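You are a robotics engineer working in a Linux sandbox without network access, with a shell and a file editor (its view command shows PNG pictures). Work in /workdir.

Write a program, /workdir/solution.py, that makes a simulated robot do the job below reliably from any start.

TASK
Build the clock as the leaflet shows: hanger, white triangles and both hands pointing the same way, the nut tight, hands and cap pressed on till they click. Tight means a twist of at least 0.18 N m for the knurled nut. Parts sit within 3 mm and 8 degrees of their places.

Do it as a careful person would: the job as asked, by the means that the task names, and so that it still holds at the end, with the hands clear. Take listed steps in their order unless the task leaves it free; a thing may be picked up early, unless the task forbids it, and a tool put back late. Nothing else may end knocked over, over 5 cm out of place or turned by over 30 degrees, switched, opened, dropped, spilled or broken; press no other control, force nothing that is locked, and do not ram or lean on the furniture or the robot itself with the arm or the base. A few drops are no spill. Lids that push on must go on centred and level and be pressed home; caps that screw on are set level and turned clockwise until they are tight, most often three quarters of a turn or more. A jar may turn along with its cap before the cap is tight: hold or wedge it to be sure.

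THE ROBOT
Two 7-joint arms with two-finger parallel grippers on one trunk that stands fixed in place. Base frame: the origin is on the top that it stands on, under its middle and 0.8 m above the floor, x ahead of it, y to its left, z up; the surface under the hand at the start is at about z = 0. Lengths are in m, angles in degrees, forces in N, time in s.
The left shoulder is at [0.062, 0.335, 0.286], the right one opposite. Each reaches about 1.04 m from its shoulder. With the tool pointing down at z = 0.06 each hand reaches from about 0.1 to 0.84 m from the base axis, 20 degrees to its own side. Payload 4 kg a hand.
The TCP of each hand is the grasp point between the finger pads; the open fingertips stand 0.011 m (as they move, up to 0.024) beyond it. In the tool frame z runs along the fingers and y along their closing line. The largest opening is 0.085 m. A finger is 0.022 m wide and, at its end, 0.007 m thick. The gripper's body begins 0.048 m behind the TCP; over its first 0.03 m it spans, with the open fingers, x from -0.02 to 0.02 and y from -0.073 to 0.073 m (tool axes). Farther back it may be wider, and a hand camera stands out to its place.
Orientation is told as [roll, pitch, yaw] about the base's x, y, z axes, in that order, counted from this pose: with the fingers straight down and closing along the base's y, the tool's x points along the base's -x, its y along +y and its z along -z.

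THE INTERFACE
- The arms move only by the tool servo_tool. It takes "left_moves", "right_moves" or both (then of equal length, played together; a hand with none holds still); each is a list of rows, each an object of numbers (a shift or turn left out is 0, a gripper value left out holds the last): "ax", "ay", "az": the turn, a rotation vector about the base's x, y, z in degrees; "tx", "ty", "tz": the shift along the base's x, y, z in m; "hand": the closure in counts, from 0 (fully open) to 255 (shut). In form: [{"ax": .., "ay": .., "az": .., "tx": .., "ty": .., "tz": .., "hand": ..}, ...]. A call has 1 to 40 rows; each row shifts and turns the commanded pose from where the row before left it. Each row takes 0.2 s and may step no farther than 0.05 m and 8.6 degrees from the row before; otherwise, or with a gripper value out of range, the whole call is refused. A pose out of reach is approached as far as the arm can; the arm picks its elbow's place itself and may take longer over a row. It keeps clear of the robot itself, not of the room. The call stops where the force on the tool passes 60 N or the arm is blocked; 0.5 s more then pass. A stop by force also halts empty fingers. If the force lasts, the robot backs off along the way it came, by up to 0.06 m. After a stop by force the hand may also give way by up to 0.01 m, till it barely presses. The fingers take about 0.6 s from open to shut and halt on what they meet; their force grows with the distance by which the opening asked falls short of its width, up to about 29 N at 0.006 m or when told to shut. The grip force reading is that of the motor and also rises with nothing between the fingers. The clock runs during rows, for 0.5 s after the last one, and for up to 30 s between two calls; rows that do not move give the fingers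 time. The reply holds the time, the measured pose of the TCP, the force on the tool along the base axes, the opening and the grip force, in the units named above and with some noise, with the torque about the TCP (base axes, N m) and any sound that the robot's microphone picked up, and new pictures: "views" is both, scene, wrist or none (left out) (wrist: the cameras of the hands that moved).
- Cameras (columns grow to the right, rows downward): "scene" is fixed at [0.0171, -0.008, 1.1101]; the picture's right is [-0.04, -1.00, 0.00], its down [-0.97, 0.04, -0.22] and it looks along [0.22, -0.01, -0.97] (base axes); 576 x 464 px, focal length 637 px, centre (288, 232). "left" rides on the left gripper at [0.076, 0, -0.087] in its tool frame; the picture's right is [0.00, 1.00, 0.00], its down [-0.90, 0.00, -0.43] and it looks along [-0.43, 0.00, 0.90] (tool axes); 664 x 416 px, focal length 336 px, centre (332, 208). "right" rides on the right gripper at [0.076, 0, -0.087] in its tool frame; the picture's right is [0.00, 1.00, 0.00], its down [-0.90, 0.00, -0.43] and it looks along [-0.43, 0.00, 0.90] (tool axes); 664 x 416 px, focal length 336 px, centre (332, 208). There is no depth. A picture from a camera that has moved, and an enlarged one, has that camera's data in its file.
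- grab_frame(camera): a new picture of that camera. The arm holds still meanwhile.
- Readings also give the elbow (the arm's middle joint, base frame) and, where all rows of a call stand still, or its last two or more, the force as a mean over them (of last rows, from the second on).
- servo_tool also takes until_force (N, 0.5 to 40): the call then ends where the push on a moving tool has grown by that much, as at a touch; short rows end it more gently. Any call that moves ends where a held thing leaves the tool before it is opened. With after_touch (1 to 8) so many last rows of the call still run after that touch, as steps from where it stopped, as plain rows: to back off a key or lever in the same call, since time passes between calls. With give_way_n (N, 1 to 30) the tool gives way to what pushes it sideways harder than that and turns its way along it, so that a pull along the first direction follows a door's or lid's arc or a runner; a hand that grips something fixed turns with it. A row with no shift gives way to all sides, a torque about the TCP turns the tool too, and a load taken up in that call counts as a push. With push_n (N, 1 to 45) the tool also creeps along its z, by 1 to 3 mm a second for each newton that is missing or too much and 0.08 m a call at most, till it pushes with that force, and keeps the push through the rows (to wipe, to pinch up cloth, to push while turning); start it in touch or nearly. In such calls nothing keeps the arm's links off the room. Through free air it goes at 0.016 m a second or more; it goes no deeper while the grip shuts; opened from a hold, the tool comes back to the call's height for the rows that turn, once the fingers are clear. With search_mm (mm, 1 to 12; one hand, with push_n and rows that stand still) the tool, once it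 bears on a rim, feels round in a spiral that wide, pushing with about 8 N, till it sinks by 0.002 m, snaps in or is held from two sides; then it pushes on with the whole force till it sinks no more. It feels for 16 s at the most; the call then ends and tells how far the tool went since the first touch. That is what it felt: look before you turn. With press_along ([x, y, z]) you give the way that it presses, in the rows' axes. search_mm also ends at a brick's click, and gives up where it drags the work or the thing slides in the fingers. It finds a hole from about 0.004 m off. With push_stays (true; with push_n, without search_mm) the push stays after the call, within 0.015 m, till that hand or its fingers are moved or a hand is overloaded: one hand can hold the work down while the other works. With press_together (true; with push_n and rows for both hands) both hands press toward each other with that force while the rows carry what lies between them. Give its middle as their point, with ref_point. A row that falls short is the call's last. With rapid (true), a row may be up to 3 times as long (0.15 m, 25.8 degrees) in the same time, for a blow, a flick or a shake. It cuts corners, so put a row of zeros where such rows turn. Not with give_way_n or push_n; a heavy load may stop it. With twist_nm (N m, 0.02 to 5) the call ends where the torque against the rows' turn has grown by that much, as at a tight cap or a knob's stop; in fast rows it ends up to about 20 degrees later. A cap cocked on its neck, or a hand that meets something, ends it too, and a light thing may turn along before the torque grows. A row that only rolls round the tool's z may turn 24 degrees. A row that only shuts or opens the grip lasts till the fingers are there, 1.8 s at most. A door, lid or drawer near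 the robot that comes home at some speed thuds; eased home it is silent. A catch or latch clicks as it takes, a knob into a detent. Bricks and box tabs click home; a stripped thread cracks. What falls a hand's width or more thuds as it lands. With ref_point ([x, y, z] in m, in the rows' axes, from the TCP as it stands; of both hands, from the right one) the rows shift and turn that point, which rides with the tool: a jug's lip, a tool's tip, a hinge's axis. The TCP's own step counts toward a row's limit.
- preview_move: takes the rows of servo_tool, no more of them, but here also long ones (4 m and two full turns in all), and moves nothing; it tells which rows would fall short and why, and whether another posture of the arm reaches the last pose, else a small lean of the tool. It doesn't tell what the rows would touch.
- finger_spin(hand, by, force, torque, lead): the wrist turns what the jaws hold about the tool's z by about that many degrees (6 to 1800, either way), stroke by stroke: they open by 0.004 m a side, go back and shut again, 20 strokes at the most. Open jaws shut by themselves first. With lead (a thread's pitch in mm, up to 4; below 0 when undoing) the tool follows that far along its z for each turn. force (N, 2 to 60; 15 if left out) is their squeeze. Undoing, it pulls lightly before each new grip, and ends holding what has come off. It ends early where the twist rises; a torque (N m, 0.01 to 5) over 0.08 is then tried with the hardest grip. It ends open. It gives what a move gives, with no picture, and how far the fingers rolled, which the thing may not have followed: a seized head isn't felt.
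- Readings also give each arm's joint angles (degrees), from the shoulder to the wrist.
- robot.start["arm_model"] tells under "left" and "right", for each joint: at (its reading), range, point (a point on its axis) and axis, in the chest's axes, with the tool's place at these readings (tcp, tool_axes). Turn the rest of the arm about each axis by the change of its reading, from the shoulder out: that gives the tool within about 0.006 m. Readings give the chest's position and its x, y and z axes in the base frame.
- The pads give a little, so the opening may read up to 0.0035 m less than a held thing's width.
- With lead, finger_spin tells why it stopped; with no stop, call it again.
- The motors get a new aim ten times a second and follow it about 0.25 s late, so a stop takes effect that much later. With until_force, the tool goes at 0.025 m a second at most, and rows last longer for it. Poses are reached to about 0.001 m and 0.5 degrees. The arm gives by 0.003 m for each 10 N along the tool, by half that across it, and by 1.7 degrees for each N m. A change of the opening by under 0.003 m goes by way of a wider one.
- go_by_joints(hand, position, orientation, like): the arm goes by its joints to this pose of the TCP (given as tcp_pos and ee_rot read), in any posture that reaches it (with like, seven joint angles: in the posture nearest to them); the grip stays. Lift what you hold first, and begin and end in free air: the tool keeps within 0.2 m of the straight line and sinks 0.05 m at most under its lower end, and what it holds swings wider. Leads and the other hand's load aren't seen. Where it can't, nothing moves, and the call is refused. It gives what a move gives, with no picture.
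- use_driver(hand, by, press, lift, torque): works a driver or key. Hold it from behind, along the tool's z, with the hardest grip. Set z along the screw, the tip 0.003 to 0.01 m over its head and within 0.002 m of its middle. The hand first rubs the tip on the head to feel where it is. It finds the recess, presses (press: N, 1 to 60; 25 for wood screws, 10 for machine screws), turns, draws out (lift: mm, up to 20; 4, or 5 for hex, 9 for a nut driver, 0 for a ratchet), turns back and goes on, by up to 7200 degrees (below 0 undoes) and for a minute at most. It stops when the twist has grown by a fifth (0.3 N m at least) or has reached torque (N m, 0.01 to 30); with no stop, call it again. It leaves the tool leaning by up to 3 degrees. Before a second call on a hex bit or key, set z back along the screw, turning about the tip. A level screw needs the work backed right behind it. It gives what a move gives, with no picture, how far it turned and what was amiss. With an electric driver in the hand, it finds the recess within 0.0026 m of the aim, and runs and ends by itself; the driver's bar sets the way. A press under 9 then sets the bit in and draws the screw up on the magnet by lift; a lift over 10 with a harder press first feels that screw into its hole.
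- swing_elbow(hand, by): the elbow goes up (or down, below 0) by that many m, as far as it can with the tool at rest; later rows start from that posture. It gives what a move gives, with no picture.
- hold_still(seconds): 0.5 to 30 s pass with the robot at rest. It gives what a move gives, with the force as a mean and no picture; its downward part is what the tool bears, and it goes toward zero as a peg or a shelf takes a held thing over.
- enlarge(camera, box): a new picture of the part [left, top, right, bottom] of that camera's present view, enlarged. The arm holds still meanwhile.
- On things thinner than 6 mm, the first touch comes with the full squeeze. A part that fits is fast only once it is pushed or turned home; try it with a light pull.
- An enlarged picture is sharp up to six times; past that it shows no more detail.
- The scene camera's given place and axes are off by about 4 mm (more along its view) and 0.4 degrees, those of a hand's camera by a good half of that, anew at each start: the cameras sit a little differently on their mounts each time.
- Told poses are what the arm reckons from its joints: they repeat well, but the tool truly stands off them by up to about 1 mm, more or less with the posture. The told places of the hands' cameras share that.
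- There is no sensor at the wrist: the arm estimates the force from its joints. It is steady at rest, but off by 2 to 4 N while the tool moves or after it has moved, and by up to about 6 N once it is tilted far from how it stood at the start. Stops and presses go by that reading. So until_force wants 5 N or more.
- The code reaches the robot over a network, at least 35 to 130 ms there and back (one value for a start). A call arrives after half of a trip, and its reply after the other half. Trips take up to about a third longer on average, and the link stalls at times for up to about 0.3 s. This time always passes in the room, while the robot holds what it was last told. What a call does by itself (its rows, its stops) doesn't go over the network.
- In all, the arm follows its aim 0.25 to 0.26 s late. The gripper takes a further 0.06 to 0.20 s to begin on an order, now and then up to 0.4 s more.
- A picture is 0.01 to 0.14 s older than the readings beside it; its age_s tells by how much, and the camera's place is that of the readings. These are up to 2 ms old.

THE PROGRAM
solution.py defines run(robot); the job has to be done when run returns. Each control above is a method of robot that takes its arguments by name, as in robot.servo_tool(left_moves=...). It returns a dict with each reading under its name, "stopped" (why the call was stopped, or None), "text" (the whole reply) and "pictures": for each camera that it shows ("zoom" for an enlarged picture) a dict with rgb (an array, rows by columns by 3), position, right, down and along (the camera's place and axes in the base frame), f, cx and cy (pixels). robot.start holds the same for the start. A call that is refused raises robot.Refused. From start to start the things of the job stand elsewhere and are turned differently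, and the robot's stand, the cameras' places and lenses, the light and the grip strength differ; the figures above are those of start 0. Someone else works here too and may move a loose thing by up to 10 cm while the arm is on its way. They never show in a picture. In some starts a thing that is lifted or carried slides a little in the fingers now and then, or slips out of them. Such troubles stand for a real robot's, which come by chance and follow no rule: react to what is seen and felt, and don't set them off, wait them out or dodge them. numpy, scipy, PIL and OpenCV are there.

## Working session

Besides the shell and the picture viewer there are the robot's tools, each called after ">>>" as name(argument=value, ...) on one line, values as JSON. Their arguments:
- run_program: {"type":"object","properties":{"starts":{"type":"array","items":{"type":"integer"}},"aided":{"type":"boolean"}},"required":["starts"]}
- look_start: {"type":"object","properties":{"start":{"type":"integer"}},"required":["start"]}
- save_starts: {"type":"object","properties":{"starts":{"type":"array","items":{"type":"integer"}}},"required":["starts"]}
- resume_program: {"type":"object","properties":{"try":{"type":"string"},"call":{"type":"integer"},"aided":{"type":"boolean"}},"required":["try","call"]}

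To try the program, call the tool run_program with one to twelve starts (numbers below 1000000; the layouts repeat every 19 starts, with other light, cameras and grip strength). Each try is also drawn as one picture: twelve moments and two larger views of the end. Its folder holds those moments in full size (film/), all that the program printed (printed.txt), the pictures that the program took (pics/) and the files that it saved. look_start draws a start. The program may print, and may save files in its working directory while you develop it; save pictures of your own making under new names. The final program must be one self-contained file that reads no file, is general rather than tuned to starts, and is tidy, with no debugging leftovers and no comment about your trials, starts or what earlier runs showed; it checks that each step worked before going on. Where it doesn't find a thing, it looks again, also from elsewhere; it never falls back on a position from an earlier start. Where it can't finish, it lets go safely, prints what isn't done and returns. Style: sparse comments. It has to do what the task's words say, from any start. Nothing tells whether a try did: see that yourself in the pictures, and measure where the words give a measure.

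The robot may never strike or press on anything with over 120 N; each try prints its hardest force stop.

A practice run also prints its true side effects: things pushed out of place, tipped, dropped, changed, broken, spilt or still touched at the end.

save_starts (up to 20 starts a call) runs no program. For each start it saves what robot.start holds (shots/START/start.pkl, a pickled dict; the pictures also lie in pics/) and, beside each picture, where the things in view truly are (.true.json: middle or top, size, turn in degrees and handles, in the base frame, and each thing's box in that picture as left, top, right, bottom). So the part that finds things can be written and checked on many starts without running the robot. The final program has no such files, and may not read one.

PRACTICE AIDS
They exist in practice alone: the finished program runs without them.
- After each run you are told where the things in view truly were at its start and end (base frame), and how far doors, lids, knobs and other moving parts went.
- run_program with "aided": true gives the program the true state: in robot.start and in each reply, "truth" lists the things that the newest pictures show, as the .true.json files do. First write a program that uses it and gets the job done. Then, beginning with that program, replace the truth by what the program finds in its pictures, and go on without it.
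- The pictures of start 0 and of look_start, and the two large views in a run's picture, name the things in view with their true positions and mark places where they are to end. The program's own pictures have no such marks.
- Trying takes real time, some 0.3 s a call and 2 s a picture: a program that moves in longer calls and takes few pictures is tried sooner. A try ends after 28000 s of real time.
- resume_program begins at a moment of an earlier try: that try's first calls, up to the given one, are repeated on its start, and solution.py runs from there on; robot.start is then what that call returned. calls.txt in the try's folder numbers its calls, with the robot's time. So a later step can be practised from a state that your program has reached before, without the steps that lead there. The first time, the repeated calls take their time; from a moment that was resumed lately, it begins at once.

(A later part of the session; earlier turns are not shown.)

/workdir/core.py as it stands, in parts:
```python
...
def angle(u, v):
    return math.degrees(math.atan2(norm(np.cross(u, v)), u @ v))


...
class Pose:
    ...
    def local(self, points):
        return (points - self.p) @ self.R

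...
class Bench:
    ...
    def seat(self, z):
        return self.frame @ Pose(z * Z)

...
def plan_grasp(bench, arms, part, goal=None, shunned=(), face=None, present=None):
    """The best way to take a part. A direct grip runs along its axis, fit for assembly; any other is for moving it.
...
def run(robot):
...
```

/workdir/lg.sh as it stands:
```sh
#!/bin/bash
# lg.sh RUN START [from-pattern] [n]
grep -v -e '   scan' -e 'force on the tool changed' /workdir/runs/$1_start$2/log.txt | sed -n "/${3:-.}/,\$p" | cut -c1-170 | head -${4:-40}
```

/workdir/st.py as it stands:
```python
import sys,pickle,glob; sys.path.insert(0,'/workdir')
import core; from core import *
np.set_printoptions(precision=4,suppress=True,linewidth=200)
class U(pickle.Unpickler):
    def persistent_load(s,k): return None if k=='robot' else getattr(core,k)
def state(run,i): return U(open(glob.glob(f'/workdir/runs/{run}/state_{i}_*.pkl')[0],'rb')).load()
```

```bash
cd /workdir; for s in 123 129 130 132; do echo == $s; grep -v -e '   scan' -e 'force on the tool changed' runs/033_start$s/log.txt | grep -e '  part' ; grep -v -e '   scan' -e 'force on the tool changed' runs/033_start$s/log.txt | grep -v '^  File\|^    \w' | tail -16 | cut -c1-170; ls runs/033_start$s | grep state | tail -20 | tr '\n' ' '; done
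```

```text
== 123
  part hanger [ 0.4019 -0.1671  0.017 ] 0 1.0
  part rubber washer [ 0.1655 -0.0298  0.017 ] 0 1.0
  part steel washer [ 0.1657 -0.0948  0.017 ] 0 1.0
  part hour hand [0.1257 0.179  0.009 ] 0 0.84
  part knurled nut [0.2594 0.1282 0.009 ] 0 0.7
  part stud [ 0.2071 -0.1476  0.009 ] 0 0.85
  part stud [0.268  0.0017 0.009 ] 0 0.83
  part stud [ 0.3472 -0.0924  0.009 ] 0 0.73
  part stud [ 0.093  -0.2519  0.    ] 0 0.82
  part cap [ 0.3787 -0.0303  0.009 ] 0 0.81
  part minute hand [ 0.0584 -0.0668  0.    ] 0 0.9
   hole left [-0.78  0.98 -0.  ] s0.76 [-0.05 -0.05  0.  ] s0.67
   hand stud was [-0.2 -0.1 31.2] now [-0.2 -0.  31.2] steady z32.0 s0.68 free z32.5 s0.69 turn 1.3 gap 0.0139
   stir from [ 0.3  -0.14] to -4.2 F [-2.4  0.9  2.2] gap 0.0139
   insert (0, 0) short 2.1 rise 0.0 off [-0.   -0.34] F [-2.4  0.9  2.2] gap 0.0139 []
  seated stud off [-0.4 -0.1  0. ] yaw 0.0 tilt 0.0 [0.88 0.68 0.32 0.16 0.17]
DONE stud 3 1000.0 1953 cpu 195
Traceback (most recent call last):
<run_path>.Failed: the stud lies where no hand can take it

state_10_966.4.pkl state_11_1000.0.pkl state_1_90.5.pkl state_2_135.2.pkl state_3_183.9.pkl state_4_461.5.pkl state_5_513.3.pkl state_6_559.3.pkl state_7_620.5.pkl state_8_851.9.pkl state_9_901.7.pkl == 129
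  part hanger [0.4526 0.0813 0.017 ] 0 1.0
  part rubber washer [0.2173 0.2205 0.017 ] 0 1.0
  part steel washer [0.2169 0.1555 0.017 ] 0 1.0
  part minute hand [0.1969 0.3856 0.009 ] 0 0.79
  part hour hand [ 0.1479  0.124  -0.    ] 0 0.9
  part stud [0.1386 0.0753 0.    ] 0 0.93
  part stud [0.3372 0.0557 0.009 ] 0 0.83
  part stud [ 0.289  -0.0681  0.009 ] 0 0.84
  part cap [ 0.1308  0.2173 -0.    ] 0 0.85
  part knurled nut [0.3353 0.0165 0.009 ] 0 0.78
  part stud [ 0.404  -0.0635  0.009 ] 0 0.89
   short 8 right hand would fall short: row 8 (row 8: the arm would meet the other arm; short by 0.072 m and 0.0 degrees; no clear posture reaches the last pose from here
   short 1 right hand would fall short: row 1 (row 1: the arm would meet the other arm; short by 0.121 m and 0.0 degrees; no clear posture reaches the last pose from here
   hand steel washer was [ 4.8  0.1 20.4] now [ 4.9  0.1 20.4] steady z21.3 s0.74 free z21.6 s0.74 turn 0.2 gap 0.0205
  set down steel washer [0.2142 0.302  0.0177] tilt 90 short -0.0018
  grasp steel washer right cost 6.4 direct False slant 15 yaw -90 open 0.035 p [0.2141 0.2961 0.0357]
   spot steel washer [0.2138 0.3024 0.009 ] s0.71 t0
Traceback (most recent call last):
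<run_path>.Failed: the steel washer lies where no hand can take it

state_1_90.2.pkl state_2_134.4.pkl state_3_174.1.pkl state_4_213.0.pkl state_5_277.8.pkl == 130
  part hanger [ 0.4535 -0.0165  0.017 ] 0 1.0
  part rubber washer [0.217  0.1208 0.017 ] 0 1.0
  part steel washer [0.2172 0.0558 0.017 ] 0 1.0
  part minute hand [0.2256 0.198  0.009 ] 0 0.78
  part hour hand [ 0.3043  0.387  -0.    ] 0 0.76
  part knurled nut [0.0986 0.0977 0.    ] 0 0.77
  part stud [ 0.1407  0.0259 -0.    ] 0 0.95
  part stud [ 0.1717 -0.0249 -0.    ] 0 0.91
  part stud [ 0.1378 -0.1169 -0.    ] 0 0.89
  part stud [ 0.2388 -0.1796 -0.    ] 0 0.9
  part cap [0.1955 0.2512 0.0031] 14 0.94
   hand minute hand was [ 0.2  0.1 26.7] now [ 0.2  0.1 26.7] steady z26.3 s0.79 free z27.5 s0.78 turn 1.8 gap 0.0148
   pointing off by -0.0
   insert (0, 0) short -0.2 rise 0.0 off [-0.04  0.11] F [ 0.3 -1.2  2.5] gap 0.0148 ['snap']
   press 0.0015 at -0.3 F [ 0.1 -1.6  4.1] ['snap']
  seated minute hand off [ 0.2 -0.3  0. ] yaw 0.1 tilt 0.0 [0.84 0.67 0.49 0.41 0.3 ]
DONE minute hand 857.0 1606 cpu 44
Traceback (most recent call last):
<run_path>.Failed: the cap lies where no hand can take it

state_10_671.5.pkl state_11_707.7.pkl state_12_744.6.pkl state_13_791.2.pkl state_14_857.0.pkl state_1_82.9.pkl state_2_126.7.pkl state_3_165.9.pkl state_4_167.1.pkl state_5_237.1.pkl state_6_283.4.pkl state_7_363.5.pkl state_8_582.3.pkl state_9_618.4.pkl == 132
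  part hanger [ 0.4529 -0.168   0.017 ] 0 1.0
  part rubber washer [ 0.2168 -0.0303  0.017 ] 0 1.0
  part steel washer [ 0.2168 -0.0953  0.017 ] 0 1.0
  part minute hand [ 0.2572 -0.0277  0.009 ] 0 0.74
  part hour hand [ 0.3123  0.2614 -0.    ] 0 0.88
  part knurled nut [ 0.0727 -0.1418  0.    ] 0 0.77
  part stud [ 0.3883 -0.2341  0.009 ] 0 0.8
  part cap [ 0.1348 -0.0813  0.    ] 0 0.85
  part stud [ 0.1977 -0.2658  0.009 ] 0 0.78
  part stud [ 0.3448 -0.0301  0.009 ] 0 0.89
  part stud [ 0.4746 -0.263   0.009 ] 0 0.85
   stop finger_spin the twist at the wrist rose to the torque asked for
   spin ['fingers rolled: 2.0\nstrokes: 2\nstopped: the twist at the wrist rose to the torque asked for'] [ 0.3358 -0.1095  0.0918] -118 []
   nut [ 0.336  -0.1096  0.0655] s0.75
  face [ 0.3355 -0.1098  0.0584] yaw -2.08 s0.94
the nut is tight at about 0.3 N m
DONE tightening the nut 895.3 1720 cpu 186
Traceback (most recent call last):
<run_path>.Failed: the stud lies where no hand can take it

state_1_90.4.pkl state_2_134.3.pkl state_3_213.2.pkl state_4_437.4.pkl state_5_497.3.pkl state_6_542.4.pkl state_7_656.4.pkl state_8_895.3.pkl 
```

```bash
cd /workdir; cat > t_pg.py <<'E'
import sys,time
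from st import *
def show(run,i,kinds=None):
    b=state(run,i); bench=b.bench
    print('==',run,i,'frame',bench.frame.p,'face',bench.face.p,round(bench.face.yaw))
    for p in bench.parts:
        if p.placed: continue
        t=time.time()
        g=plan_grasp(bench,b.arms,p,bench.seat(.07))
        print(' ',p.kind.name,p.pose.p,'local',bench.frame.local(p.pose.p),'tilt',round(p.pose.tilt),'s',round(p.support,2), None if g is None else (g.arm.name,round(g.cost,1),g.direct,'slant',round(angle(-g.pose.axis,Z)),'yaw',round(g.pose.yaw)),round(time.time()-t,1))
    return b
if __name__=='__main__':
    for a in sys.argv[1:]:
        r,i=a.split(':'); show(r,int(i))
E
python t_pg.py 033_start117:6 033_start117:4 033_start123:11 033_start130:14 033_start130:4 033_start132:8 033_start132:4 033_start129:5
```

```text
== 033_start117 6 frame [ 0.3355 -0.0596  0.    ] face [ 0.3362 -0.0588  0.0589] 1
  minute hand [0.2102 0.1751 0.009 ] local [-0.1254  0.2346  0.009 ] tilt 0 s 0.93 ('right', np.float64(1.7), True, 'slant', 0, 'yaw', -164) 0.6
  hour hand [0.2742 0.134  0.009 ] local [-0.0614  0.1936  0.009 ] tilt 0 s 0.89 ('left', np.float64(0.5), True, 'slant', 0, 'yaw', 24) 0.1
  stud [ 0.197  -0.1455  0.009 ] local [-0.1385 -0.086   0.009 ] tilt 0 s 0.88 ('left', np.float64(0.3), True, 'slant', 0, 'yaw', -60) 0.3
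  cap [ 0.1273 -0.1777  0.    ] local [-0.2082 -0.1182  0.    ] tilt 0 s 0.97 ('left', np.float64(0.3), True, 'slant', 0, 'yaw', -60) 0.4
  knurled nut [0.5114 0.201  0.0087] local [0.1758 0.2606 0.0087] tilt 89 s 0.87 None 0.1
  stud [0.4263 0.0056 0.009 ] local [0.0908 0.0652 0.009 ] tilt 0 s 0.81 ('left', np.float64(0.2), True, 'slant', 0, 'yaw', 20) 1.4
  stud [ 0.2087 -0.086   0.009 ] local [-0.1268 -0.0264  0.009 ] tilt 0 s 0.87 ('left', np.float64(0.2), True, 'slant', 0, 'yaw', -50) 0.3
  stud [ 0.435  -0.1797  0.0089] local [ 0.0996 -0.1201  0.0089] tilt 0 s 1.0 ('left', np.float64(0.4), True, 'slant', 0, 'yaw', -40) 0.3
== 033_start117 4 frame [ 0.3353 -0.0596  0.    ] face [0.4    0.1398 0.059 ] 0
  steel washer [ 0.217  -0.0452  0.017 ] local [-0.1184  0.0143  0.017 ] tilt 0 s 1.0 ('right', np.float64(0.4), True, 'slant', 0, 'yaw', 90) 0.3
  minute hand [0.2102 0.1751 0.009 ] local [-0.1252  0.2346  0.009 ] tilt 0 s 0.93 ('right', np.float64(0.8), True, 'slant', 0, 'yaw', -164) 0.1
  hour hand [0.2742 0.134  0.009 ] local [-0.0612  0.1936  0.009 ] tilt 0 s 0.89 ('right', np.float64(0.7), True, 'slant', 0, 'yaw', 24) 0.1
  stud [ 0.197  -0.1455  0.009 ] local [-0.1383 -0.086   0.009 ] tilt 0 s 0.88 ('left', np.float64(1.2), True, 'slant', 0, 'yaw', -160) 1.2
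  cap [ 0.1273 -0.1777  0.    ] local [-0.2081 -0.1182  0.    ] tilt 0 s 0.97 ('left', np.float64(1.2), True, 'slant', 0, 'yaw', -170) 1.7
  knurled nut [0.5114 0.201  0.0087] local [0.176  0.2606 0.0087] tilt 89 s 0.87 None 0.1
  stud [0.4263 0.0056 0.009 ] local [0.091  0.0652 0.009 ] tilt 0 s 0.81 ('right', np.float64(0.8), True, 'slant', 0, 'yaw', 90) 1.3
  stud [ 0.2087 -0.086   0.009 ] local [-0.1267 -0.0265  0.009 ] tilt 0 s 0.87 ('right', np.float64(0.6), True, 'slant', 0, 'yaw', 90) 0.4
  stud [ 0.435  -0.1797  0.0089] local [ 0.0997 -0.1202  0.0089] tilt 0 s 1.0 ('right', np.float64(0.3), True, 'slant', 0, 'yaw', 50) 0.3
== 033_start123 11 frame [ 0.2844 -0.1092 -0.    ] face [ 0.2846 -0.112   0.0587] -1
  hour hand [0.1257 0.179  0.009 ] local [-0.1579  0.2886  0.009 ] tilt 0 s 0.84 ('right', np.float64(1.2), True, 'slant', 0, 'yaw', 45) 0.3
  cap [ 0.3787 -0.0303  0.009 ] local [0.0946 0.0786 0.009 ] tilt 0 s 0.81 ('left', np.float64(0.2), True, 'slant', 0, 'yaw', 50) 1.1
  minute hand [ 0.0584 -0.0668  0.    ] local [-0.2258  0.043   0.    ] tilt 0 s 0.9 ('left', np.float64(2.1), True, 'slant', 9, 'yaw', -89) 2.4
  stud [ 0.3497 -0.0945  0.009 ] local [0.0653 0.0145 0.009 ] tilt 0 s 0.67 None 1.5
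== 033_start130 14 frame [0.3358 0.0405 0.    ] face [0.333  0.038  0.0586] 2
  cap [0.1955 0.2512 0.0031] local [-0.1396  0.2112  0.0031] tilt 14 s 0.94 None 5.2
== 033_start130 4 frame [0.3347 0.0411 0.    ] face [0.3997 0.2414 0.059 ] 0
  steel washer [0.2172 0.0558 0.017 ] local [-0.1174  0.0151  0.017 ] tilt 0 s 1.0 ('right', np.float64(0.4), True, 'slant', 0, 'yaw', -80) 0.3
  minute hand [0.2256 0.198  0.009 ] local [-0.1086  0.1572  0.009 ] tilt 0 s 0.78 ('right', np.float64(0.5), True, 'slant', 0, 'yaw', 66) 0.1
  hour hand [ 0.3043  0.387  -0.    ] local [-0.0293  0.346  -0.    ] tilt 0 s 0.76 ('left', np.float64(1.8), True, 'slant', 9, 'yaw', -27) 0.2
  knurled nut [0.0986 0.0977 0.    ] local [-0.2359  0.0573  0.    ] tilt 0 s 0.77 ('right', np.float64(0.4), True, 'slant', 0, 'yaw', 40) 0.8
  stud [ 0.1407  0.0259 -0.    ] local [-0.1941 -0.0146 -0.    ] tilt 0 s 0.95 ('right', np.float64(0.3), True, 'slant', 0, 'yaw', 10) 1.0
  stud [ 0.1717 -0.0249 -0.    ] local [-0.1632 -0.0656 -0.    ] tilt 0 s 0.91 ('right', np.float64(0.8), True, 'slant', 0, 'yaw', 0) 0.5
  stud [ 0.1378 -0.1169 -0.    ] local [-0.1974 -0.1574 -0.    ] tilt 0 s 0.89 ('left', np.float64(1.0), True, 'slant', 0, 'yaw', -160) 1.5
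  stud [ 0.2388 -0.1796 -0.    ] local [-0.0966 -0.2205 -0.    ] tilt 0 s 0.9 ('left', np.float64(1.8), True, 'slant', 0, 'yaw', 140) 5.0
  cap [0.1955 0.2512 0.0031] local [-0.1385  0.2105  0.0031] tilt 14 s 0.94 None 4.9
== 033_start132 8 frame [ 0.3352 -0.1105  0.    ] face [ 0.3355 -0.1098  0.0584] -2
  minute hand [ 0.2572 -0.0277  0.009 ] local [-0.0779  0.0828  0.009 ] tilt 0 s 0.74 ('left', np.float64(1.6), True, 'slant', 0, 'yaw', -34) 1.8
  hour hand [ 0.3123  0.2614 -0.    ] local [-0.0225  0.3719 -0.    ] tilt 0 s 0.88 ('left', np.float64(1.0), True, 'slant', 0, 'yaw', -9) 0.2
  stud [ 0.3883 -0.2341  0.009 ] local [ 0.0529 -0.1237  0.009 ] tilt 0 s 0.8 ('left', np.float64(0.6), True, 'slant', 0, 'yaw', -70) 1.5
  cap [ 0.1348 -0.0813  0.    ] local [-0.2003  0.0294  0.    ] tilt 0 s 0.85 ('left', np.float64(0.5), True, 'slant', 0, 'yaw', -80) 0.5
  stud [ 0.1977 -0.2658  0.009 ] local [-0.1376 -0.1552  0.009 ] tilt 0 s 0.78 ('left', np.float64(0.6), True, 'slant', 0, 'yaw', -100) 0.3
  stud [ 0.4746 -0.263   0.009 ] local [ 0.1393 -0.1527  0.009 ] tilt 0 s 0.85 ('right', np.float64(0.8), True, 'slant', 0, 'yaw', 160) 0.5
  stud [ 0.3445 -0.0302  0.009 ] local [0.0094 0.0802 0.009 ] tilt 0 s 0.7 None 1.1
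== 033_start132 4 frame [ 0.3354 -0.1107  0.    ] face [0.3996 0.0899 0.059 ] 0
  steel washer [ 0.2168 -0.0953  0.017 ] local [-0.1186  0.0155  0.017 ] tilt 0 s 1.0 ('right', np.float64(0.4), True, 'slant', 0, 'yaw', -90) 0.3
  minute hand [ 0.2572 -0.0277  0.009 ] local [-0.0781  0.083   0.009 ] tilt 0 s 0.74 ('right', np.float64(0.3), True, 'slant', 0, 'yaw', -84) 0.1
  hour hand [ 0.3123  0.2614 -0.    ] local [-0.0227  0.3721 -0.    ] tilt 0 s 0.88 ('right', np.float64(0.6), True, 'slant', 0, 'yaw', -9) 0.1
  knurled nut [ 0.0727 -0.1418  0.    ] local [-0.2627 -0.0309  0.    ] tilt 0 s 0.77 ('left', np.float64(1.3), True, 'slant', 0, 'yaw', 60) 2.1
  stud [ 0.3883 -0.2341  0.009 ] local [ 0.0527 -0.1235  0.009 ] tilt 0 s 0.8 ('right', np.float64(0.1), True, 'slant', 0, 'yaw', -130) 0.3
  cap [ 0.1348 -0.0813  0.    ] local [-0.2006  0.0296  0.    ] tilt 0 s 0.85 ('right', np.float64(0.7), True, 'slant', 0, 'yaw', -70) 0.6
  stud [ 0.1977 -0.2658  0.009 ] local [-0.1378 -0.155   0.009 ] tilt 0 s 0.78 ('left', np.float64(1.3), True, 'slant', 0, 'yaw', 70) 2.1
  stud [ 0.4746 -0.263   0.009 ] local [ 0.139  -0.1525  0.009 ] tilt 0 s 0.85 ('right', np.float64(0.6), True, 'slant', 0, 'yaw', -150) 0.4
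  stud [ 0.3445 -0.0302  0.009 ] local [0.0092 0.0804 0.009 ] tilt 0 s 0.7 ('right', np.float64(2.9), True, 'slant', 0, 'yaw', -90) 4.9
== 033_start129 5 frame [ 0.3343  0.1394 -0.    ] face [0.334  0.14   0.0592] -2
  steel washer [0.2169 0.1555 0.017 ] local [-0.1174  0.0155  0.017 ] tilt 0 s 1.0 ('right', np.float64(4.1), True, 'slant', 9, 'yaw', -70) 4.3
  minute hand [0.1969 0.3856 0.009 ] local [-0.1387  0.2455  0.009 ] tilt 0 s 0.79 ('right', np.float64(2.5), True, 'slant', 9, 'yaw', 125) 0.7
  hour hand [ 0.1479  0.124  -0.    ] local [-0.1864 -0.0164 -0.    ] tilt 0 s 0.9 ('right', np.float64(1.5), True, 'slant', 0, 'yaw', 177) 0.5
  stud [0.1386 0.0753 0.    ] local [-0.1953 -0.0651  0.    ] tilt 0 s 0.93 ('left', np.float64(0.7), True, 'slant', 0, 'yaw', -10) 0.6
  stud [ 0.289  -0.0681  0.009 ] local [-0.0442 -0.2078  0.009 ] tilt 0 s 0.84 ('left', np.float64(0.3), True, 'slant', 0, 'yaw', -70) 2.1
  cap [ 0.1308  0.2173 -0.    ] local [-0.2039  0.0768 -0.    ] tilt 0 s 0.85 ('right', np.float64(1.0), True, 'slant', 0, 'yaw', -70) 2.7
  knurled nut [0.3353 0.0165 0.009 ] local [ 0.0017 -0.1229  0.009 ] tilt 0 s 0.78 ('left', np.float64(1.3), True, 'slant', 0, 'yaw', -90) 3.9
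  stud [ 0.404  -0.0635  0.009 ] local [ 0.0708 -0.2026  0.009 ] tilt 0 s 0.89 ('left', np.float64(0.4), True, 'slant', 0, 'yaw', 70) 1.6
  stud [0.2335 0.02   0.0101] local [-0.1001 -0.1199  0.0101] tilt 0 s 1.0 ('left', np.float64(0.1), True, 'slant', 0, 'yaw', -30) 0.3
```

```bash
cd /workdir; ./lg.sh 033 129 'DONE face' 60; echo; ./lg.sh 033 132 'DONE rubber' 50
```

```text
DONE face 277.8 485 cpu 21
  grasp steel washer right cost 4.1 direct True slant 9 yaw -70 open 0.029 p [0.2139 0.164  0.0365]
   spot steel washer [0.2167 0.1552 0.017 ] s0.69 t0
  grasp steel washer right cost 3.3 direct True slant 9 yaw -70 open 0.029 p [0.2136 0.1636 0.0365]
   spot steel washer [0.217  0.1551 0.017 ] s0.75 t0
   gripped gap 0.0205 force 12.2 at [0.0014 0.0003 0.0002]
   hand steel washer was [ 5.6  0.  20.8] now [ 4.8  0.1 20.4] steady z21.3 s0.72 free z21.4 s0.78 turn 49.4! gap 0.0205
   hand steel washer was [ 4.8  0.1 20.4] now [ 4.8  0.1 20.4] steady z21.3 s0.78 free z22.4 s0.76 turn 49.0 gap 0.0205
   short 8 right hand would fall short: row 5, 6, 7, 8 (row 5: the arm would meet the other arm; short by 0.017 m and 9.0 degrees; no clear posture reaches the last pose 
   short 1 right hand would fall short: row 1 (row 1: the arm would meet the other arm; short by 0.148 m and 0.0 degrees; no clear posture reaches the last pose from here
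   short 8 right hand would fall short: row 8 (row 8: the arm would meet the other arm; short by 0.072 m and 0.0 degrees; no clear posture reaches the last pose from here
   short 1 right hand would fall short: row 1 (row 1: the arm would meet the other arm; short by 0.121 m and 0.0 degrees; no clear posture reaches the last pose from here
   hand steel washer was [ 4.8  0.1 20.4] now [ 4.9  0.1 20.4] steady z21.3 s0.74 free z21.6 s0.74 turn 0.2 gap 0.0205
  set down steel washer [0.2142 0.302  0.0177] tilt 90 short -0.0018
  grasp steel washer right cost 6.4 direct False slant 15 yaw -90 open 0.035 p [0.2141 0.2961 0.0357]
   spot steel washer [0.2138 0.3024 0.009 ] s0.71 t0
Traceback (most recent call last):
  File "solution.py", line 2106, in run
    try: step()
         ~~~~^^
  File "solution.py", line 1499, in <lambda>
    ('steel washer', lambda: self.stack(STEEL)),
                             ~~~~~~~~~~^^^^^^^
  File "solution.py", line 1594, in stack
    self.install(kind, self.bench.seat(SEATS[kind]), sight)
    ~~~~~~~~~~~~^^^^^^^^^^^^^^^^^^^^^^^^^^^^^^^^^^^^^^^^^^^
  File "solution.py", line 1614, in install
    arm, held = self.fetch(kind, goal)
                ~~~~~~~~~~^^^^^^^^^^^^
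  File "solution.py", line 1470, in fetch
    if taken := self.pick(part, goal):
                ~~~~~~~~~^^^^^^^^^^^^
  File "solution.py", line 1350, in pick
    return self.make_room(part)
           ~~~~~~~~~~~~~~^^^^^^
  File "solution.py", line 1420, in make_room
    raise Failed(f'the {part.kind.name} lies where no hand can take it')
<run_path>.Failed: the steel washer lies where no hand can take it


DONE rubber washer 213.2 377 cpu 16
  grasp stud right cost 3.2 direct True slant 0 yaw -90 open 0.027 p [ 0.3448 -0.0301  0.0439]
   spot stud [ 0.3445 -0.0305  0.009 ] s0.72 t0
  grasp stud right cost 2.9 direct True slant 0 yaw -90 open 0.027 p [ 0.3445 -0.0305  0.0439]
   spot stud [ 0.3448 -0.0303  0.0093] s0.00 t2
  grasp stud right cost 2.9 direct True slant 0 yaw -90 open 0.027 p [ 0.3445 -0.0305  0.0439]
   spot stud [ 0.3445 -0.0305  0.009 ] s0.71 t0
  grasp stud right cost 2.9 direct True slant 0 yaw -90 open 0.027 p [ 0.3445 -0.0305  0.0439]
   spot stud [ 0.3445 -0.0301  0.0092] s0.00 t2
  grasp stud right cost 2.9 direct True slant 0 yaw -90 open 0.027 p [ 0.3445 -0.0305  0.0439]
   spot stud [ 0.3445 -0.0303  0.009 ] s0.71 t0
  grasp stud right cost 2.9 direct True slant 0 yaw -90 open 0.027 p [ 0.3445 -0.0303  0.0439]
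   spot stud [ 0.3445 -0.0321  0.0163] s0.00 t62
  grasp stud right cost 2.9 direct True slant 0 yaw -90 open 0.027 p [ 0.3445 -0.0303  0.0439]
   spot stud [ 0.3444 -0.0302  0.009 ] s0.71 t0
  grasp stud right cost 2.9 direct True slant 0 yaw -90 open 0.027 p [ 0.3444 -0.0302  0.0439]
   spot stud [ 0.3446 -0.0299  0.0078] s0.00 t2
  grasp stud right cost 2.9 direct True slant 0 yaw -90 open 0.027 p [ 0.3444 -0.0302  0.0439]
   spot stud [ 0.3447 -0.0302  0.009 ] s0.70 t0
  grasp stud right cost 2.9 direct True slant 0 yaw -90 open 0.027 p [ 0.3447 -0.0302  0.0439]
   spot stud [ 0.3446 -0.0297  0.0082] s0.00 t0
  grasp stud right cost 2.9 direct True slant 0 yaw -90 open 0.027 p [ 0.3447 -0.0302  0.0439]
   spot stud [ 0.3445 -0.0303  0.009 ] s0.71 t0
  grasp stud right cost 2.9 direct True slant 0 yaw -90 open 0.027 p [ 0.3445 -0.0303  0.0439]
   spot stud [ 0.3449 -0.0297  0.0115] s0.00 t62
  grasp stud right cost 2.9 direct True slant 0 yaw -90 open 0.027 p [ 0.3445 -0.0303  0.0439]
   spot stud [ 0.3444 -0.0303  0.009 ] s0.72 t0
  grasp stud right cost 2.9 direct True slant 0 yaw -90 open 0.027 p [ 0.3444 -0.0303  0.0439]
   spot stud [ 0.3449 -0.0304  0.0091] s0.00 t2
  grasp stud right cost 2.9 direct True slant 0 yaw -90 open 0.027 p [ 0.3444 -0.0303  0.0439]
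   spot stud [ 0.3446 -0.0301  0.009 ] s0.70 t0
  grasp stud right cost 2.9 direct True slant 0 yaw -90 open 0.027 p [ 0.3446 -0.0301  0.0439]
   spot stud [ 0.3448 -0.031   0.0134] s0.00 t62
  grasp stud right cost 2.9 direct True slant 0 yaw -90 open 0.027 p [ 0.3446 -0.0301  0.0439]
   spot stud [ 0.3445 -0.0302  0.009 ] s0.71 t0
  grasp stud right cost 2.9 direct True slant 0 yaw -90 open 0.027 p [ 0.3445 -0.0302  0.0439]
   spot stud [ 0.3449 -0.0301  0.0123] s0.00 t62
  grasp stud right cost 2.9 direct True slant 0 yaw -90 open 0.027 p [ 0.3445 -0.0302  0.0439]
   spot stud [ 0.3444 -0.0307  0.009 ] s0.70 t0
  grasp stud right cost 2.9 direct True slant 0 yaw -90 open 0.027 p [ 0.3444 -0.0307  0.0439]
   spot stud [ 0.3446 -0.038   0.0172] s0.00 t98
  grasp stud right cost 2.9 direct True slant 0 yaw -90 open 0.027 p [ 0.3444 -0.0307  0.0439]
   spot stud [ 0.3444 -0.0302  0.009 ] s0.71 t0
  grasp stud right cost 2.9 direct True slant 0 yaw -90 open 0.027 p [ 0.3444 -0.0302  0.0439]
   spot stud [ 0.3449 -0.0299  0.0088] s0.00 t2
  grasp stud right cost 2.9 direct True slant 0 yaw -90 open 0.027 p [ 0.3444 -0.0302  0.0439]
   spot stud [ 0.3445 -0.0302  0.009 ] s0.70 t0
  grasp stud right cost 2.9 direct True slant 0 yaw -90 open 0.027 p [ 0.3445 -0.0302  0.0439]
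   spot stud [ 0.3448 -0.0302  0.0092] s0.00 t2
DONE clearing round the movement 437.4 807 cpu 169
```

```bash
cd /workdir; ./lg.sh 033 123 'DONE rubber' 26; echo ...; ./lg.sh 033 117 '.' 30 | grep -e part -e DONE;  grep 'scan knurled' runs/033_start117/log.txt; ./lg.sh 033 117 'DONE rubber' 40 | sed '/DONE clear/q'
```

```text
DONE rubber washer 183.9 334 cpu 19
  grasp stud left cost 1.1 direct True slant 0 yaw -170 open 0.027 p [ 0.2071 -0.1476  0.0404]
   spot stud [ 0.2087 -0.1494  0.009 ] s0.96 t0
  grasp stud left cost 0.3 direct True slant 0 yaw -170 open 0.027 p [ 0.2087 -0.1494  0.0404]
   spot stud [ 0.2089 -0.1492  0.009 ] s0.96 t0
   gripped gap 0.0137 force 31.1 at [0.0003 0.0003 0.0004]
   hand stud was [ 0.4  0.  31.8] now [-0.3 -0.  31.8] steady z32.3 s0.78 free z32.4 s0.79 turn 0.2 gap 0.0137
   hand stud was [-0.3 -0.  31.8] now [-0.3 -0.1 31.8] steady z32.2 s0.72 free z32.3 s0.74 turn 1.0 gap 0.0137
   hand stud was [-0.3 -0.1 31.8] now [-0.4 -0.1 31.8] steady z32.3 s0.77 free z32.7 s0.78 turn 0.9 gap 0.0137
  set down stud [ 0.1649 -0.1906  0.0088] tilt 0 short -0.0002
  grasp stud left cost 0.6 direct True slant 0 yaw -130 open 0.027 p [0.268  0.0017 0.0404]
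   spot stud [0.27   0.0004 0.009 ] s0.91 t0
  grasp stud left cost 0.6 direct True slant 0 yaw -130 open 0.027 p [0.27   0.0004 0.0404]
   spot stud [0.2699 0.0002 0.009 ] s0.95 t0
   gripped gap 0.0137 force 30.8 at [0.0005 0.0005 0.0002]
   hand stud was [ 0.6  0.  31.6] now [ 0.  -0.  31.6] steady z32.1 s0.76 free z32.2 s0.78 turn 1.3 gap 0.0137
   hand stud was [ 0.  -0.  31.6] now [ 0.3 -0.  31.6] steady z32.5 s0.72 free z32.7 s0.72 turn 0.2 gap 0.0137
   hand stud was [ 0.3 -0.  31.6] now [ 0.3 -0.  31.6] steady z32.6 s0.74 free z33.0 s0.76 turn 1.2 gap 0.0137
  set down stud [0.2039 0.0297 0.0106] tilt 0 short 0.0016
  grasp stud left cost 2.4 direct True slant 9 yaw -160 open 0.027 p [ 0.3531 -0.0903  0.0396]
   spot stud [ 0.3498 -0.0947  0.009 ] s0.70 t0
  grasp stud left cost 2.0 direct True slant 9 yaw -160 open 0.027 p [ 0.3529 -0.0936  0.0401]
   spot stud [ 0.34   -0.1083  0.0036] s0.00 t5
  grasp stud left cost 2.0 direct True slant 9 yaw -160 open 0.027 p [ 0.3529 -0.0936  0.0401]
   spot stud [ 0.3497 -0.0947  0.009 ] s0.68 t0
  grasp stud left cost 2.1 direct True slant 9 yaw -160 open 0.027 p [ 0.3528 -0.0935  0.0401]
...
  part hanger [ 0.4529 -0.1182  0.017 ] 0 1.0
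  part rubber washer [0.217  0.0198 0.017 ] 0 1.0
  part steel washer [ 0.217  -0.0452  0.017 ] 0 1.0
  part minute hand [0.2102 0.1751 0.009 ] 0 0.93
  part hour hand [0.2742 0.134  0.009 ] 0 0.89
  part stud [ 0.197  -0.1455  0.009 ] 0 0.88
  part cap [ 0.1273 -0.1777  0.    ] 0 0.97
  part knurled nut [0.5114 0.201  0.0087] 89 0.87
  part stud [0.4263 0.0056 0.009 ] 0 0.81
  part stud [ 0.2087 -0.086   0.009 ] 0 0.87
  part stud [ 0.3727 -0.1479  0.009 ] 0 0.72
DONE finding the parts 87.1 136 cpu 9
DONE hanger 132.4 217 cpu 11
   scan knurled nut [ 0.127 -0.17   0.012] s0.00 g-1000 t88
   scan knurled nut [ 0.461 -0.272  0.012] s0.00 g-1000 t52
   scan knurled nut [ 0.201 -0.154  0.012] s0.00 g-1000 t43
   scan knurled nut [ 0.212 -0.092  0.012] s0.00 g-1000 t20
   scan knurled nut [0.283 0.307 0.012] s0.00 g-1000 t89
   scan knurled nut [0.299 0.302 0.012] s0.00 g-1000 t90
   scan knurled nut [0.526 0.36  0.012] s0.39 g-1 t45
   scan knurled nut [ 0.424 -0.001  0.012] s0.00 g-1000 t71
   scan knurled nut [ 0.369 -0.16   0.012] s0.23 g-22 t45
   scan knurled nut [ 0.2   -0.095  0.012] s0.24 g-20 t69
   scan knurled nut [0.175 0.481 0.012] s0.39 g-1 t64
   scan knurled nut [0.4   0.321 0.012] s0.29 g-13 t71
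   scan knurled nut [ 0.336 -0.112  0.012] s0.00 g-1000 t52
   scan knurled nut [0.293 0.306 0.012] s0.00 g-1000 t64
   scan knurled nut [0.309 0.327 0.012] s0.35 g-5 t72
   scan knurled nut [0.509 0.204 0.012] s0.87 g38 t89
DONE rubber washer 171.2 292 cpu 12
  grasp stud right cost 1.0 direct True slant 0 yaw 100 open 0.027 p [ 0.3727 -0.1479  0.0404]
   spot stud [ 0.3728 -0.1473  0.009 ] s0.81 t0
  grasp stud right cost 1.0 direct True slant 0 yaw 100 open 0.027 p [ 0.3728 -0.1473  0.0404]
   spot stud [ 0.3729 -0.1471  0.009 ] s0.89 t0
   gripped gap 0.0141 force 11.7 at [0.0002 0.0004 0.0003]
   hand stud was [-0.3 -0.  31.7] now [-0.3 -0.  31.7] steady z32.0 s0.36 free z33.4 s0.40 turn 0.4 gap 0.0141
   hand stud was [-0.3 -0.  31.7] now [-0.5 -0.2 31.7] steady z32.4 s0.74 free z32.6 s0.74 turn 0.1 gap 0.0141
   hand stud was [-0.5 -0.2 31.7] now [-0.4 -0.3 31.7] steady z32.3 s0.71 free z32.5 s0.72 turn 0.0 gap 0.0141
  set down stud [ 0.435  -0.1797  0.0089] tilt 0 short -0.0001
DONE clearing round the movement 209.2 370 cpu 24
```

```bash
cd /workdir; grep -v 'force on the tool changed' runs/033_start120/log.txt | sed -n '/DONE hanger/,$p' | cut -c1-150 | grep -v '^  File\|^    \w\|^ *~' | head -50; echo; grep -v 'force on the tool changed' runs/033_start131/log.txt | sed -n '/DONE finding/,$p' | cut -c1-150 | grep -v '^  File\|^    \w\|^ *~'| head -70
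```

```text
DONE hanger 131.3 210 cpu 10
  grasp rubber washer right cost 0.3 direct True slant 0 yaw 10 open 0.047 p [0.2165 0.0697 0.0393]
   spot rubber washer [0.2181 0.0697 0.017 ] s0.88 t0
  grasp rubber washer right cost 0.6 direct True slant 0 yaw 10 open 0.047 p [0.221  0.0702 0.0393]
   spot rubber washer [0.2181 0.0698 0.017 ] s0.79 t0
   gripped gap 0.0333 force 13.8 at [-0.0006  0.0004 -0.0003]
   hand rubber washer was [-2.5 -0.  22. ] now [-7.4  0.1 21.8] steady z22.4 s0.39 free z21.2 s0.48 turn 21.8! gap 0.0333
   hand rubber washer was [-7.4  0.1 21.8] now [-7.4  0.1 21.8] steady z21.6 s0.42 free z20.4 s0.44 turn 8.0 gap 0.0333
   stop servo_tool stopped in row 7 (right hand): the held thing left the tool; the commanded pose is now the measured one
   follow []
the rubber washer slipped out of the right hand
   scan rubber washer [ 0.321 -0.279  0.012] s0.25 g-18 t2
   scan rubber washer [ 0.256 -0.28   0.012] s0.27 g-26 t1
   scan rubber washer [ 0.259 -0.284  0.012] s0.31 g-17 t2
   scan rubber washer [ 0.329 -0.279  0.012] s0.37 g-6 t3
   scan rubber washer [ 0.344 -0.376  0.012] s0.28 g-27 t26
   scan rubber washer [0.288 0.042 0.012] s0.29 g-19 t43
   scan rubber washer [ 0.412 -0.268  0.012] s0.29 g-22 t5
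   scan rubber washer [ 0.322 -0.278  0.012] s0.36 g-8 t20
   scan rubber washer [ 0.252 -0.278  0.012] s0.34 g-12 t0
   scan rubber washer [ 0.334 -0.278  0.012] s0.34 g-12 t0
   scan rubber washer [ 0.264 -0.285  0.012] s0.40 g-0 t1
   scan rubber washer [ 0.251 -0.27   0.012] s0.53 g16 t0
   short 13 right hand would fall short: row 10, 11, 12 (row 10: joint 6 at its end (1 is at the shoulder); short by 0.025 m and 4.0 degrees; another 
   scan rubber washer [0.287 0.049 0.012] s0.34 g-12 t3
   scan rubber washer [ 0.407 -0.273  0.012] s0.39 g-3 t13
   scan rubber washer [ 0.503 -0.516  0.012] s0.33 g-9 t44
   short 21 right hand would fall short: row 1, 2, 3 (row 1: joint 6 at its end (1 is at the shoulder); short by 0.037 m and 0.0 degrees; another post
   short 13 left hand would fall short: row 10, 11, 12 (row 10: joint 6 at its end (1 is at the shoulder); short by 0.027 m and 4.0 degrees; another p
   scan rubber washer [0.285 0.03  0.012] s0.39 g-1 t46
   short 21 left hand would fall short: row 1, 2, 3 (row 1: joint 6 at its end (1 is at the shoulder); short by 0.037 m and 0.0 degrees; another postu
   scan rubber washer [0.267 0.028 0.012] s0.38 g-3 t21
   scan rubber washer [0.282 0.03  0.012] s0.36 g-6 t45
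   scan rubber washer [ 0.412 -0.263  0.012] s0.39 g-2 t19
   scan rubber washer [ 0.325 -0.275  0.012] s0.40 g-1 t0
   scan rubber washer [ 0.323 -0.275  0.012] s0.39 g-1 t29
   scan rubber washer [ 0.261 -0.284  0.012] s0.37 g-6 t2
   scan rubber washer [0.288 0.042 0.012] s0.31 g-13 t48
   scan rubber washer [ 0.465 -0.465  0.012] s0.35 g-5 t21
   scan rubber washer [ 0.431 -0.369  0.012] s0.35 g-9 t1
   scan rubber washer [ 0.412 -0.268  0.012] s0.38 g-5 t3
   scan rubber washer [ 0.322 -0.277  0.012] s0.32 g-16 t0
   scan rubber washer [ 0.335 -0.278  0.012] s0.37 g-7 t30
   scan rubber washer [ 0.263 -0.285  0.012] s0.35 g-9 t0
   scan rubber washer [ 0.252 -0.27   0.012] s0.52 g15 t0
   short 13 right hand would fall short: row 10, 11, 12 (row 10: joint 6 at its end (1 is at the shoulder); short by 0.025 m and 4.0 degrees; another 
   scan rubber washer [0.287 0.049 0.012] s0.33 g-16 t2
   scan rubber washer [ 0.471 -0.478  0.012] s0.18 g-36 t21
   scan rubber washer [ 0.407 -0.272  0.012] s0.40 g0 t15
   scan rubber washer [ 0.502 -0.515  0.012] s0.31 g-12 t44

DONE finding the parts 88.7 145 cpu 7
  grasp hanger right cost 0.7 direct True slant 0 yaw 90 open 0.037 p [ 0.4531 -0.014   0.0385]
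   spot hanger [ 0.4529 -0.0182  0.017 ] s0.97 t0
  grasp hanger right cost 0.6 direct True slant 0 yaw 90 open 0.037 p [ 0.4529 -0.0142  0.0385]
   spot hanger [ 0.453  -0.0185  0.017 ] s0.93 t0
   gripped gap 0.024 force 18.2 at [-0.0003  0.0002 -0.0004]
   hand hanger was [-4.2 -0.  21.1] now [-2.9  0.2 21.1] steady z21.1 s0.89 free z21.2 s0.90 turn 0.1 gap 0.024
the hanger slipped out of the right hand
   stop servo_tool stopped in row 2 (right hand): the held thing left the tool; the commanded pose is now the measured one
   scan hanger [ 0.092 -0.316  0.012] s0.00 g-1000 t28
   scan hanger [ 0.229 -0.272  0.012] s0.27 g-22 t25
   scan hanger [ 0.276 -0.257  0.012] s0.00 g-1000 t5
   scan hanger [ 0.474 -0.209  0.012] s0.26 g-37 t4
   scan hanger [ 0.237 -0.256  0.012] s0.25 g-24 t27
   scan hanger [ 0.315 -0.255  0.012] s0.00 g-1000 t1
   scan hanger [ 0.156 -0.408  0.012] s0.28 g-15 t26
   scan hanger [ 0.268 -0.259  0.012] s0.17 g-34 t5
   scan hanger [ 0.346 -0.25   0.012] s0.28 g-15 t23
   short 12 right hand would fall short: row 9, 10, 11 (row 9: joint 6 at its end (1 is at the shoulder); short by 0.029 m and 5.0 degrees; another po
   scan hanger [ 0.545 -0.459  0.012] s0.22 g-27 t4
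   scan hanger [ 0.354 -0.229  0.012] s0.22 g-32 t26
   scan hanger [ 0.27  -0.234  0.012] s0.23 g-35 t27
   scan hanger [ 0.274 -0.388  0.012] s0.21 g-48 t5
   short 21 right hand would fall short: row 1, 2, 3 (row 1: joint 6 at its end (1 is at the shoulder); short by 0.037 m and 0.0 degrees; another post
   short 14 left hand would fall short: row 11, 12, 13 (row 11: joint 6 at its end (1 is at the shoulder); short by 0.031 m and 5.0 degrees; another p
   short 21 left hand would fall short: row 1, 2, 3 (row 1: joint 6 at its end (1 is at the shoulder); short by 0.037 m and 0.0 degrees; another postu
   scan hanger [0.506 0.293 0.012] s0.00 g-1000 t34
   scan hanger [0.192 0.419 0.012] s0.00 g-1000 t25
   scan hanger [0.351 0.025 0.012] s0.57 g24 t0
   scan hanger [0.289 0.51  0.012] s0.28 g-24 t31
   scan hanger [0.287 0.519 0.012] s0.00 g-1000 t9
   scan hanger [0.299 0.435 0.012] s0.00 g-1000 t5
   scan hanger [0.289 0.013 0.012] s0.00 g-1000 t27
   scan hanger [0.303 0.41  0.012] s0.00 g-1000 t3
   scan hanger [0.364 0.046 0.012] s0.47 g17 t28
   scan hanger [0.286 0.516 0.012] s0.35 g-9 t28
   scan hanger [ 0.239 -0.257  0.012] s0.23 g-19 t23
   scan hanger [ 0.308 -0.255  0.012] s0.00 g-1000 t24
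   scan hanger [ 0.268 -0.259  0.012] s0.23 g-27 t25
   scan hanger [ 0.346 -0.25   0.012] s0.25 g-19 t24
   scan hanger [ 0.276 -0.256  0.012] s0.00 g-1000 t2
   scan hanger [ 0.237 -0.256  0.012] s0.25 g-24 t25
   scan hanger [ 0.315 -0.255  0.012] s0.00 g-1000 t1
   scan hanger [ 0.156 -0.41   0.012] s0.31 g-12 t25
   short 13 left hand would fall short: row 10, 11, 12 (row 10: joint 6 at its end (1 is at the shoulder); short by 0.026 m and 4.0 degrees; another p
   short 21 left hand would fall short: row 1, 2, 3 (row 1: joint 6 at its end (1 is at the shoulder); short by 0.037 m and 0.0 degrees; another postu
   scan hanger [0.506 0.293 0.012] s0.00 g-1000 t33
   scan hanger [0.195 0.417 0.012] s0.00 g-1000 t3
   short 13 right hand would fall short: row 10, 11, 12 (row 10: joint 6 at its end (1 is at the shoulder); short by 0.025 m and 4.0 degrees; another 
   scan hanger [ 0.354 -0.229  0.012] s0.23 g-34 t25
   scan hanger [ 0.27  -0.235  0.012] s0.23 g-36 t25
   scan hanger [ 0.274 -0.388  0.012] s0.18 g-54 t1
   short 21 right hand would fall short: row 1, 2, 3 (row 1: joint 6 at its end (1 is at the shoulder); short by 0.037 m and 0.0 degrees; another post
   scan hanger [0.351 0.025 0.012] s0.57 g25 t0
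   scan hanger [0.29  0.51  0.012] s0.27 g-25 t9
   scan hanger [0.303 0.438 0.012] s0.00 g-1000 t4
   scan hanger [0.286 0.52  0.012] s0.00 g-1000 t28
   scan hanger [0.29  0.013 0.012] s0.00 g-1000 t27
   scan hanger [0.303 0.41  0.012] s0.00 g-1000 t1
Traceback (most recent call last):
<run_path>.Failed: the hanger is nowhere to be seen
```

```bash
cd /workdir; ls runs/033_start131 runs/033_start131/pics | head -40; ls runs/033_start131/pics | wc -l; ls runs/033_start120/dbg; ls runs/033_start120/pics | sed -n 40,75p | tr '\n' ' '
```

```text
runs/033_start131:
calls.txt
dbg
film
film.png
log.txt
pics
printed.txt
solution.py
state_1_88.7.pkl

runs/033_start131/pics:
000_left.json
000_left.png
000_right.json
000_right.png
000_scene.json
000_scene.png
008_left.json
008_left.png
009_zoom.json
009_zoom.png
010_zoom.json
010_zoom.png
015_zoom.json
015_zoom.png
019_zoom.json
019_zoom.png
024_zoom.json
024_zoom.png
028_left.json
028_left.png
029_zoom.json
029_zoom.png
030_zoom.json
030_zoom.png
031_zoom.json
031_zoom.png
032_zoom.json
032_zoom.png
208
001_spot.jpg
001_spot.pkl
002_spot.jpg
002_spot.pkl
003_hand.jpg
003_hand.pkl
004_hand.jpg
004_hand.pkl
005_shaft.jpg
005_shaft.pkl
006_hand.jpg
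006_hand.pkl
007_seated.jpg
007_seated.pkl
008_spot.jpg
008_spot.pkl
009_spot.jpg
009_spot.pkl
010_hand.jpg
010_hand.pkl
011_hand.jpg
011_hand.pkl
038_zoom.png 039_zoom.json 039_zoom.png 044_left.json 044_left.png 045_zoom.json 045_zoom.png 046_zoom.json 046_zoom.png 047_zoom.json 047_zoom.png 048_zoom.json 048_zoom.png 049_zoom.json 049_zoom.png 050_zoom.json 050_zoom.png 051_zoom.json 051_zoom.png 052_zoom.json 052_zoom.png 053_zoom.json 053_zoom.png 054_zoom.json 054_zoom.png 055_zoom.json 055_zoom.png 063_zoom.json 063_zoom.png 068_zoom.json 068_zoom.png 073_zoom.json 073_zoom.png 077_right.json 077_right.png 078_zoom.json 
```

```bash
cd /workdir; ls runs/033_start131/pics | grep -v zoom | grep png | tr '\n' ' '; echo; ls runs/033_start120/pics | grep -v zoom | grep png | tr '\n' ' '; cat mont.py; python - <<'E'
import glob,re
f=sorted(x for x in glob.glob('/workdir/runs/033_start131/pics/*.png') if 'zoom' not in x)[8:12]
g=sorted(x for x in glob.glob('/workdir/runs/033_start120/pics/*.png') if 'zoom' not in x)[8:10]
import subprocess; print(f,g); subprocess.run(['python','mont.py','v/m.png','2','1.0']+f+g)
E
```

```text
000_left.png 000_right.png 000_scene.png 008_left.png 028_left.png 044_left.png 068_right.png 072_right.png 095_right.png 101_right.png 107_right.png 112_right.png 118_right.png 129_left.png 136_left.png 146_right.png 159_right.png 169_left.png 177_left.png 183_left.png 190_left.png 196_left.png 202_left.png 210_left.png 215_left.png 223_left.png 227_left.png 233_left.png 240_right.png 245_right.png 258_left.png 266_left.png 277_right.png 288_right.png 295_left.png 301_left.png 306_left.png 313_left.png 
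000_left.png 000_right.png 000_scene.png 008_left.png 027_left.png 044_left.png 077_right.png 084_right.png 147_right.png 153_right.png 161_right.png 165_right.png 174_right.png 183_left.png 188_left.png 198_right.png 209_right.png 219_left.png 227_left.png 233_left.png 238_left.png 244_left.png 248_left.png 254_left.png 260_left.png 266_left.png 273_right.png 282_right.png 291_left.png 296_left.png 306_right.png 318_right.png 327_left.png 336_left.png 341_left.png 346_left.png 352_left.png 356_left.png import sys
from PIL import Image, ImageDraw
def mont(files,out,cols=3,scale=1.0,rot=False):
    ims=[Image.open(f).convert('RGB') for f in files]
    if rot: ims=[i.rotate(180) for i in ims]
    w=int(max(i.width for i in ims)*scale);h=int(max(i.height for i in ims)*scale)
    rows=(len(ims)+cols-1)//cols
    M=Image.new('RGB',(w*cols,h*rows))
    for k,i in enumerate(ims):
        i=i.resize((int(i.width*scale),int(i.height*scale)),Image.LANCZOS)
        ImageDraw.Draw(i).text((3,3),files[k].split('/')[-1],fill=(0,255,255))
        M.paste(i,((k%cols)*w,(k//cols)*h))
    M.save(out)
if __name__=='__main__':
    mont(sys.argv[4:],sys.argv[1],int(sys.argv[2]),float(sys.argv[3]))
['/workdir/runs/033_start131/pics/095_right.png', '/workdir/runs/033_start131/pics/101_right.png', '/workdir/runs/033_start131/pics/107_right.png', '/workdir/runs/033_start131/pics/112_right.png'] ['/workdir/runs/033_start120/pics/147_right.png', '/workdir/runs/033_start120/pics/153_right.png']
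```

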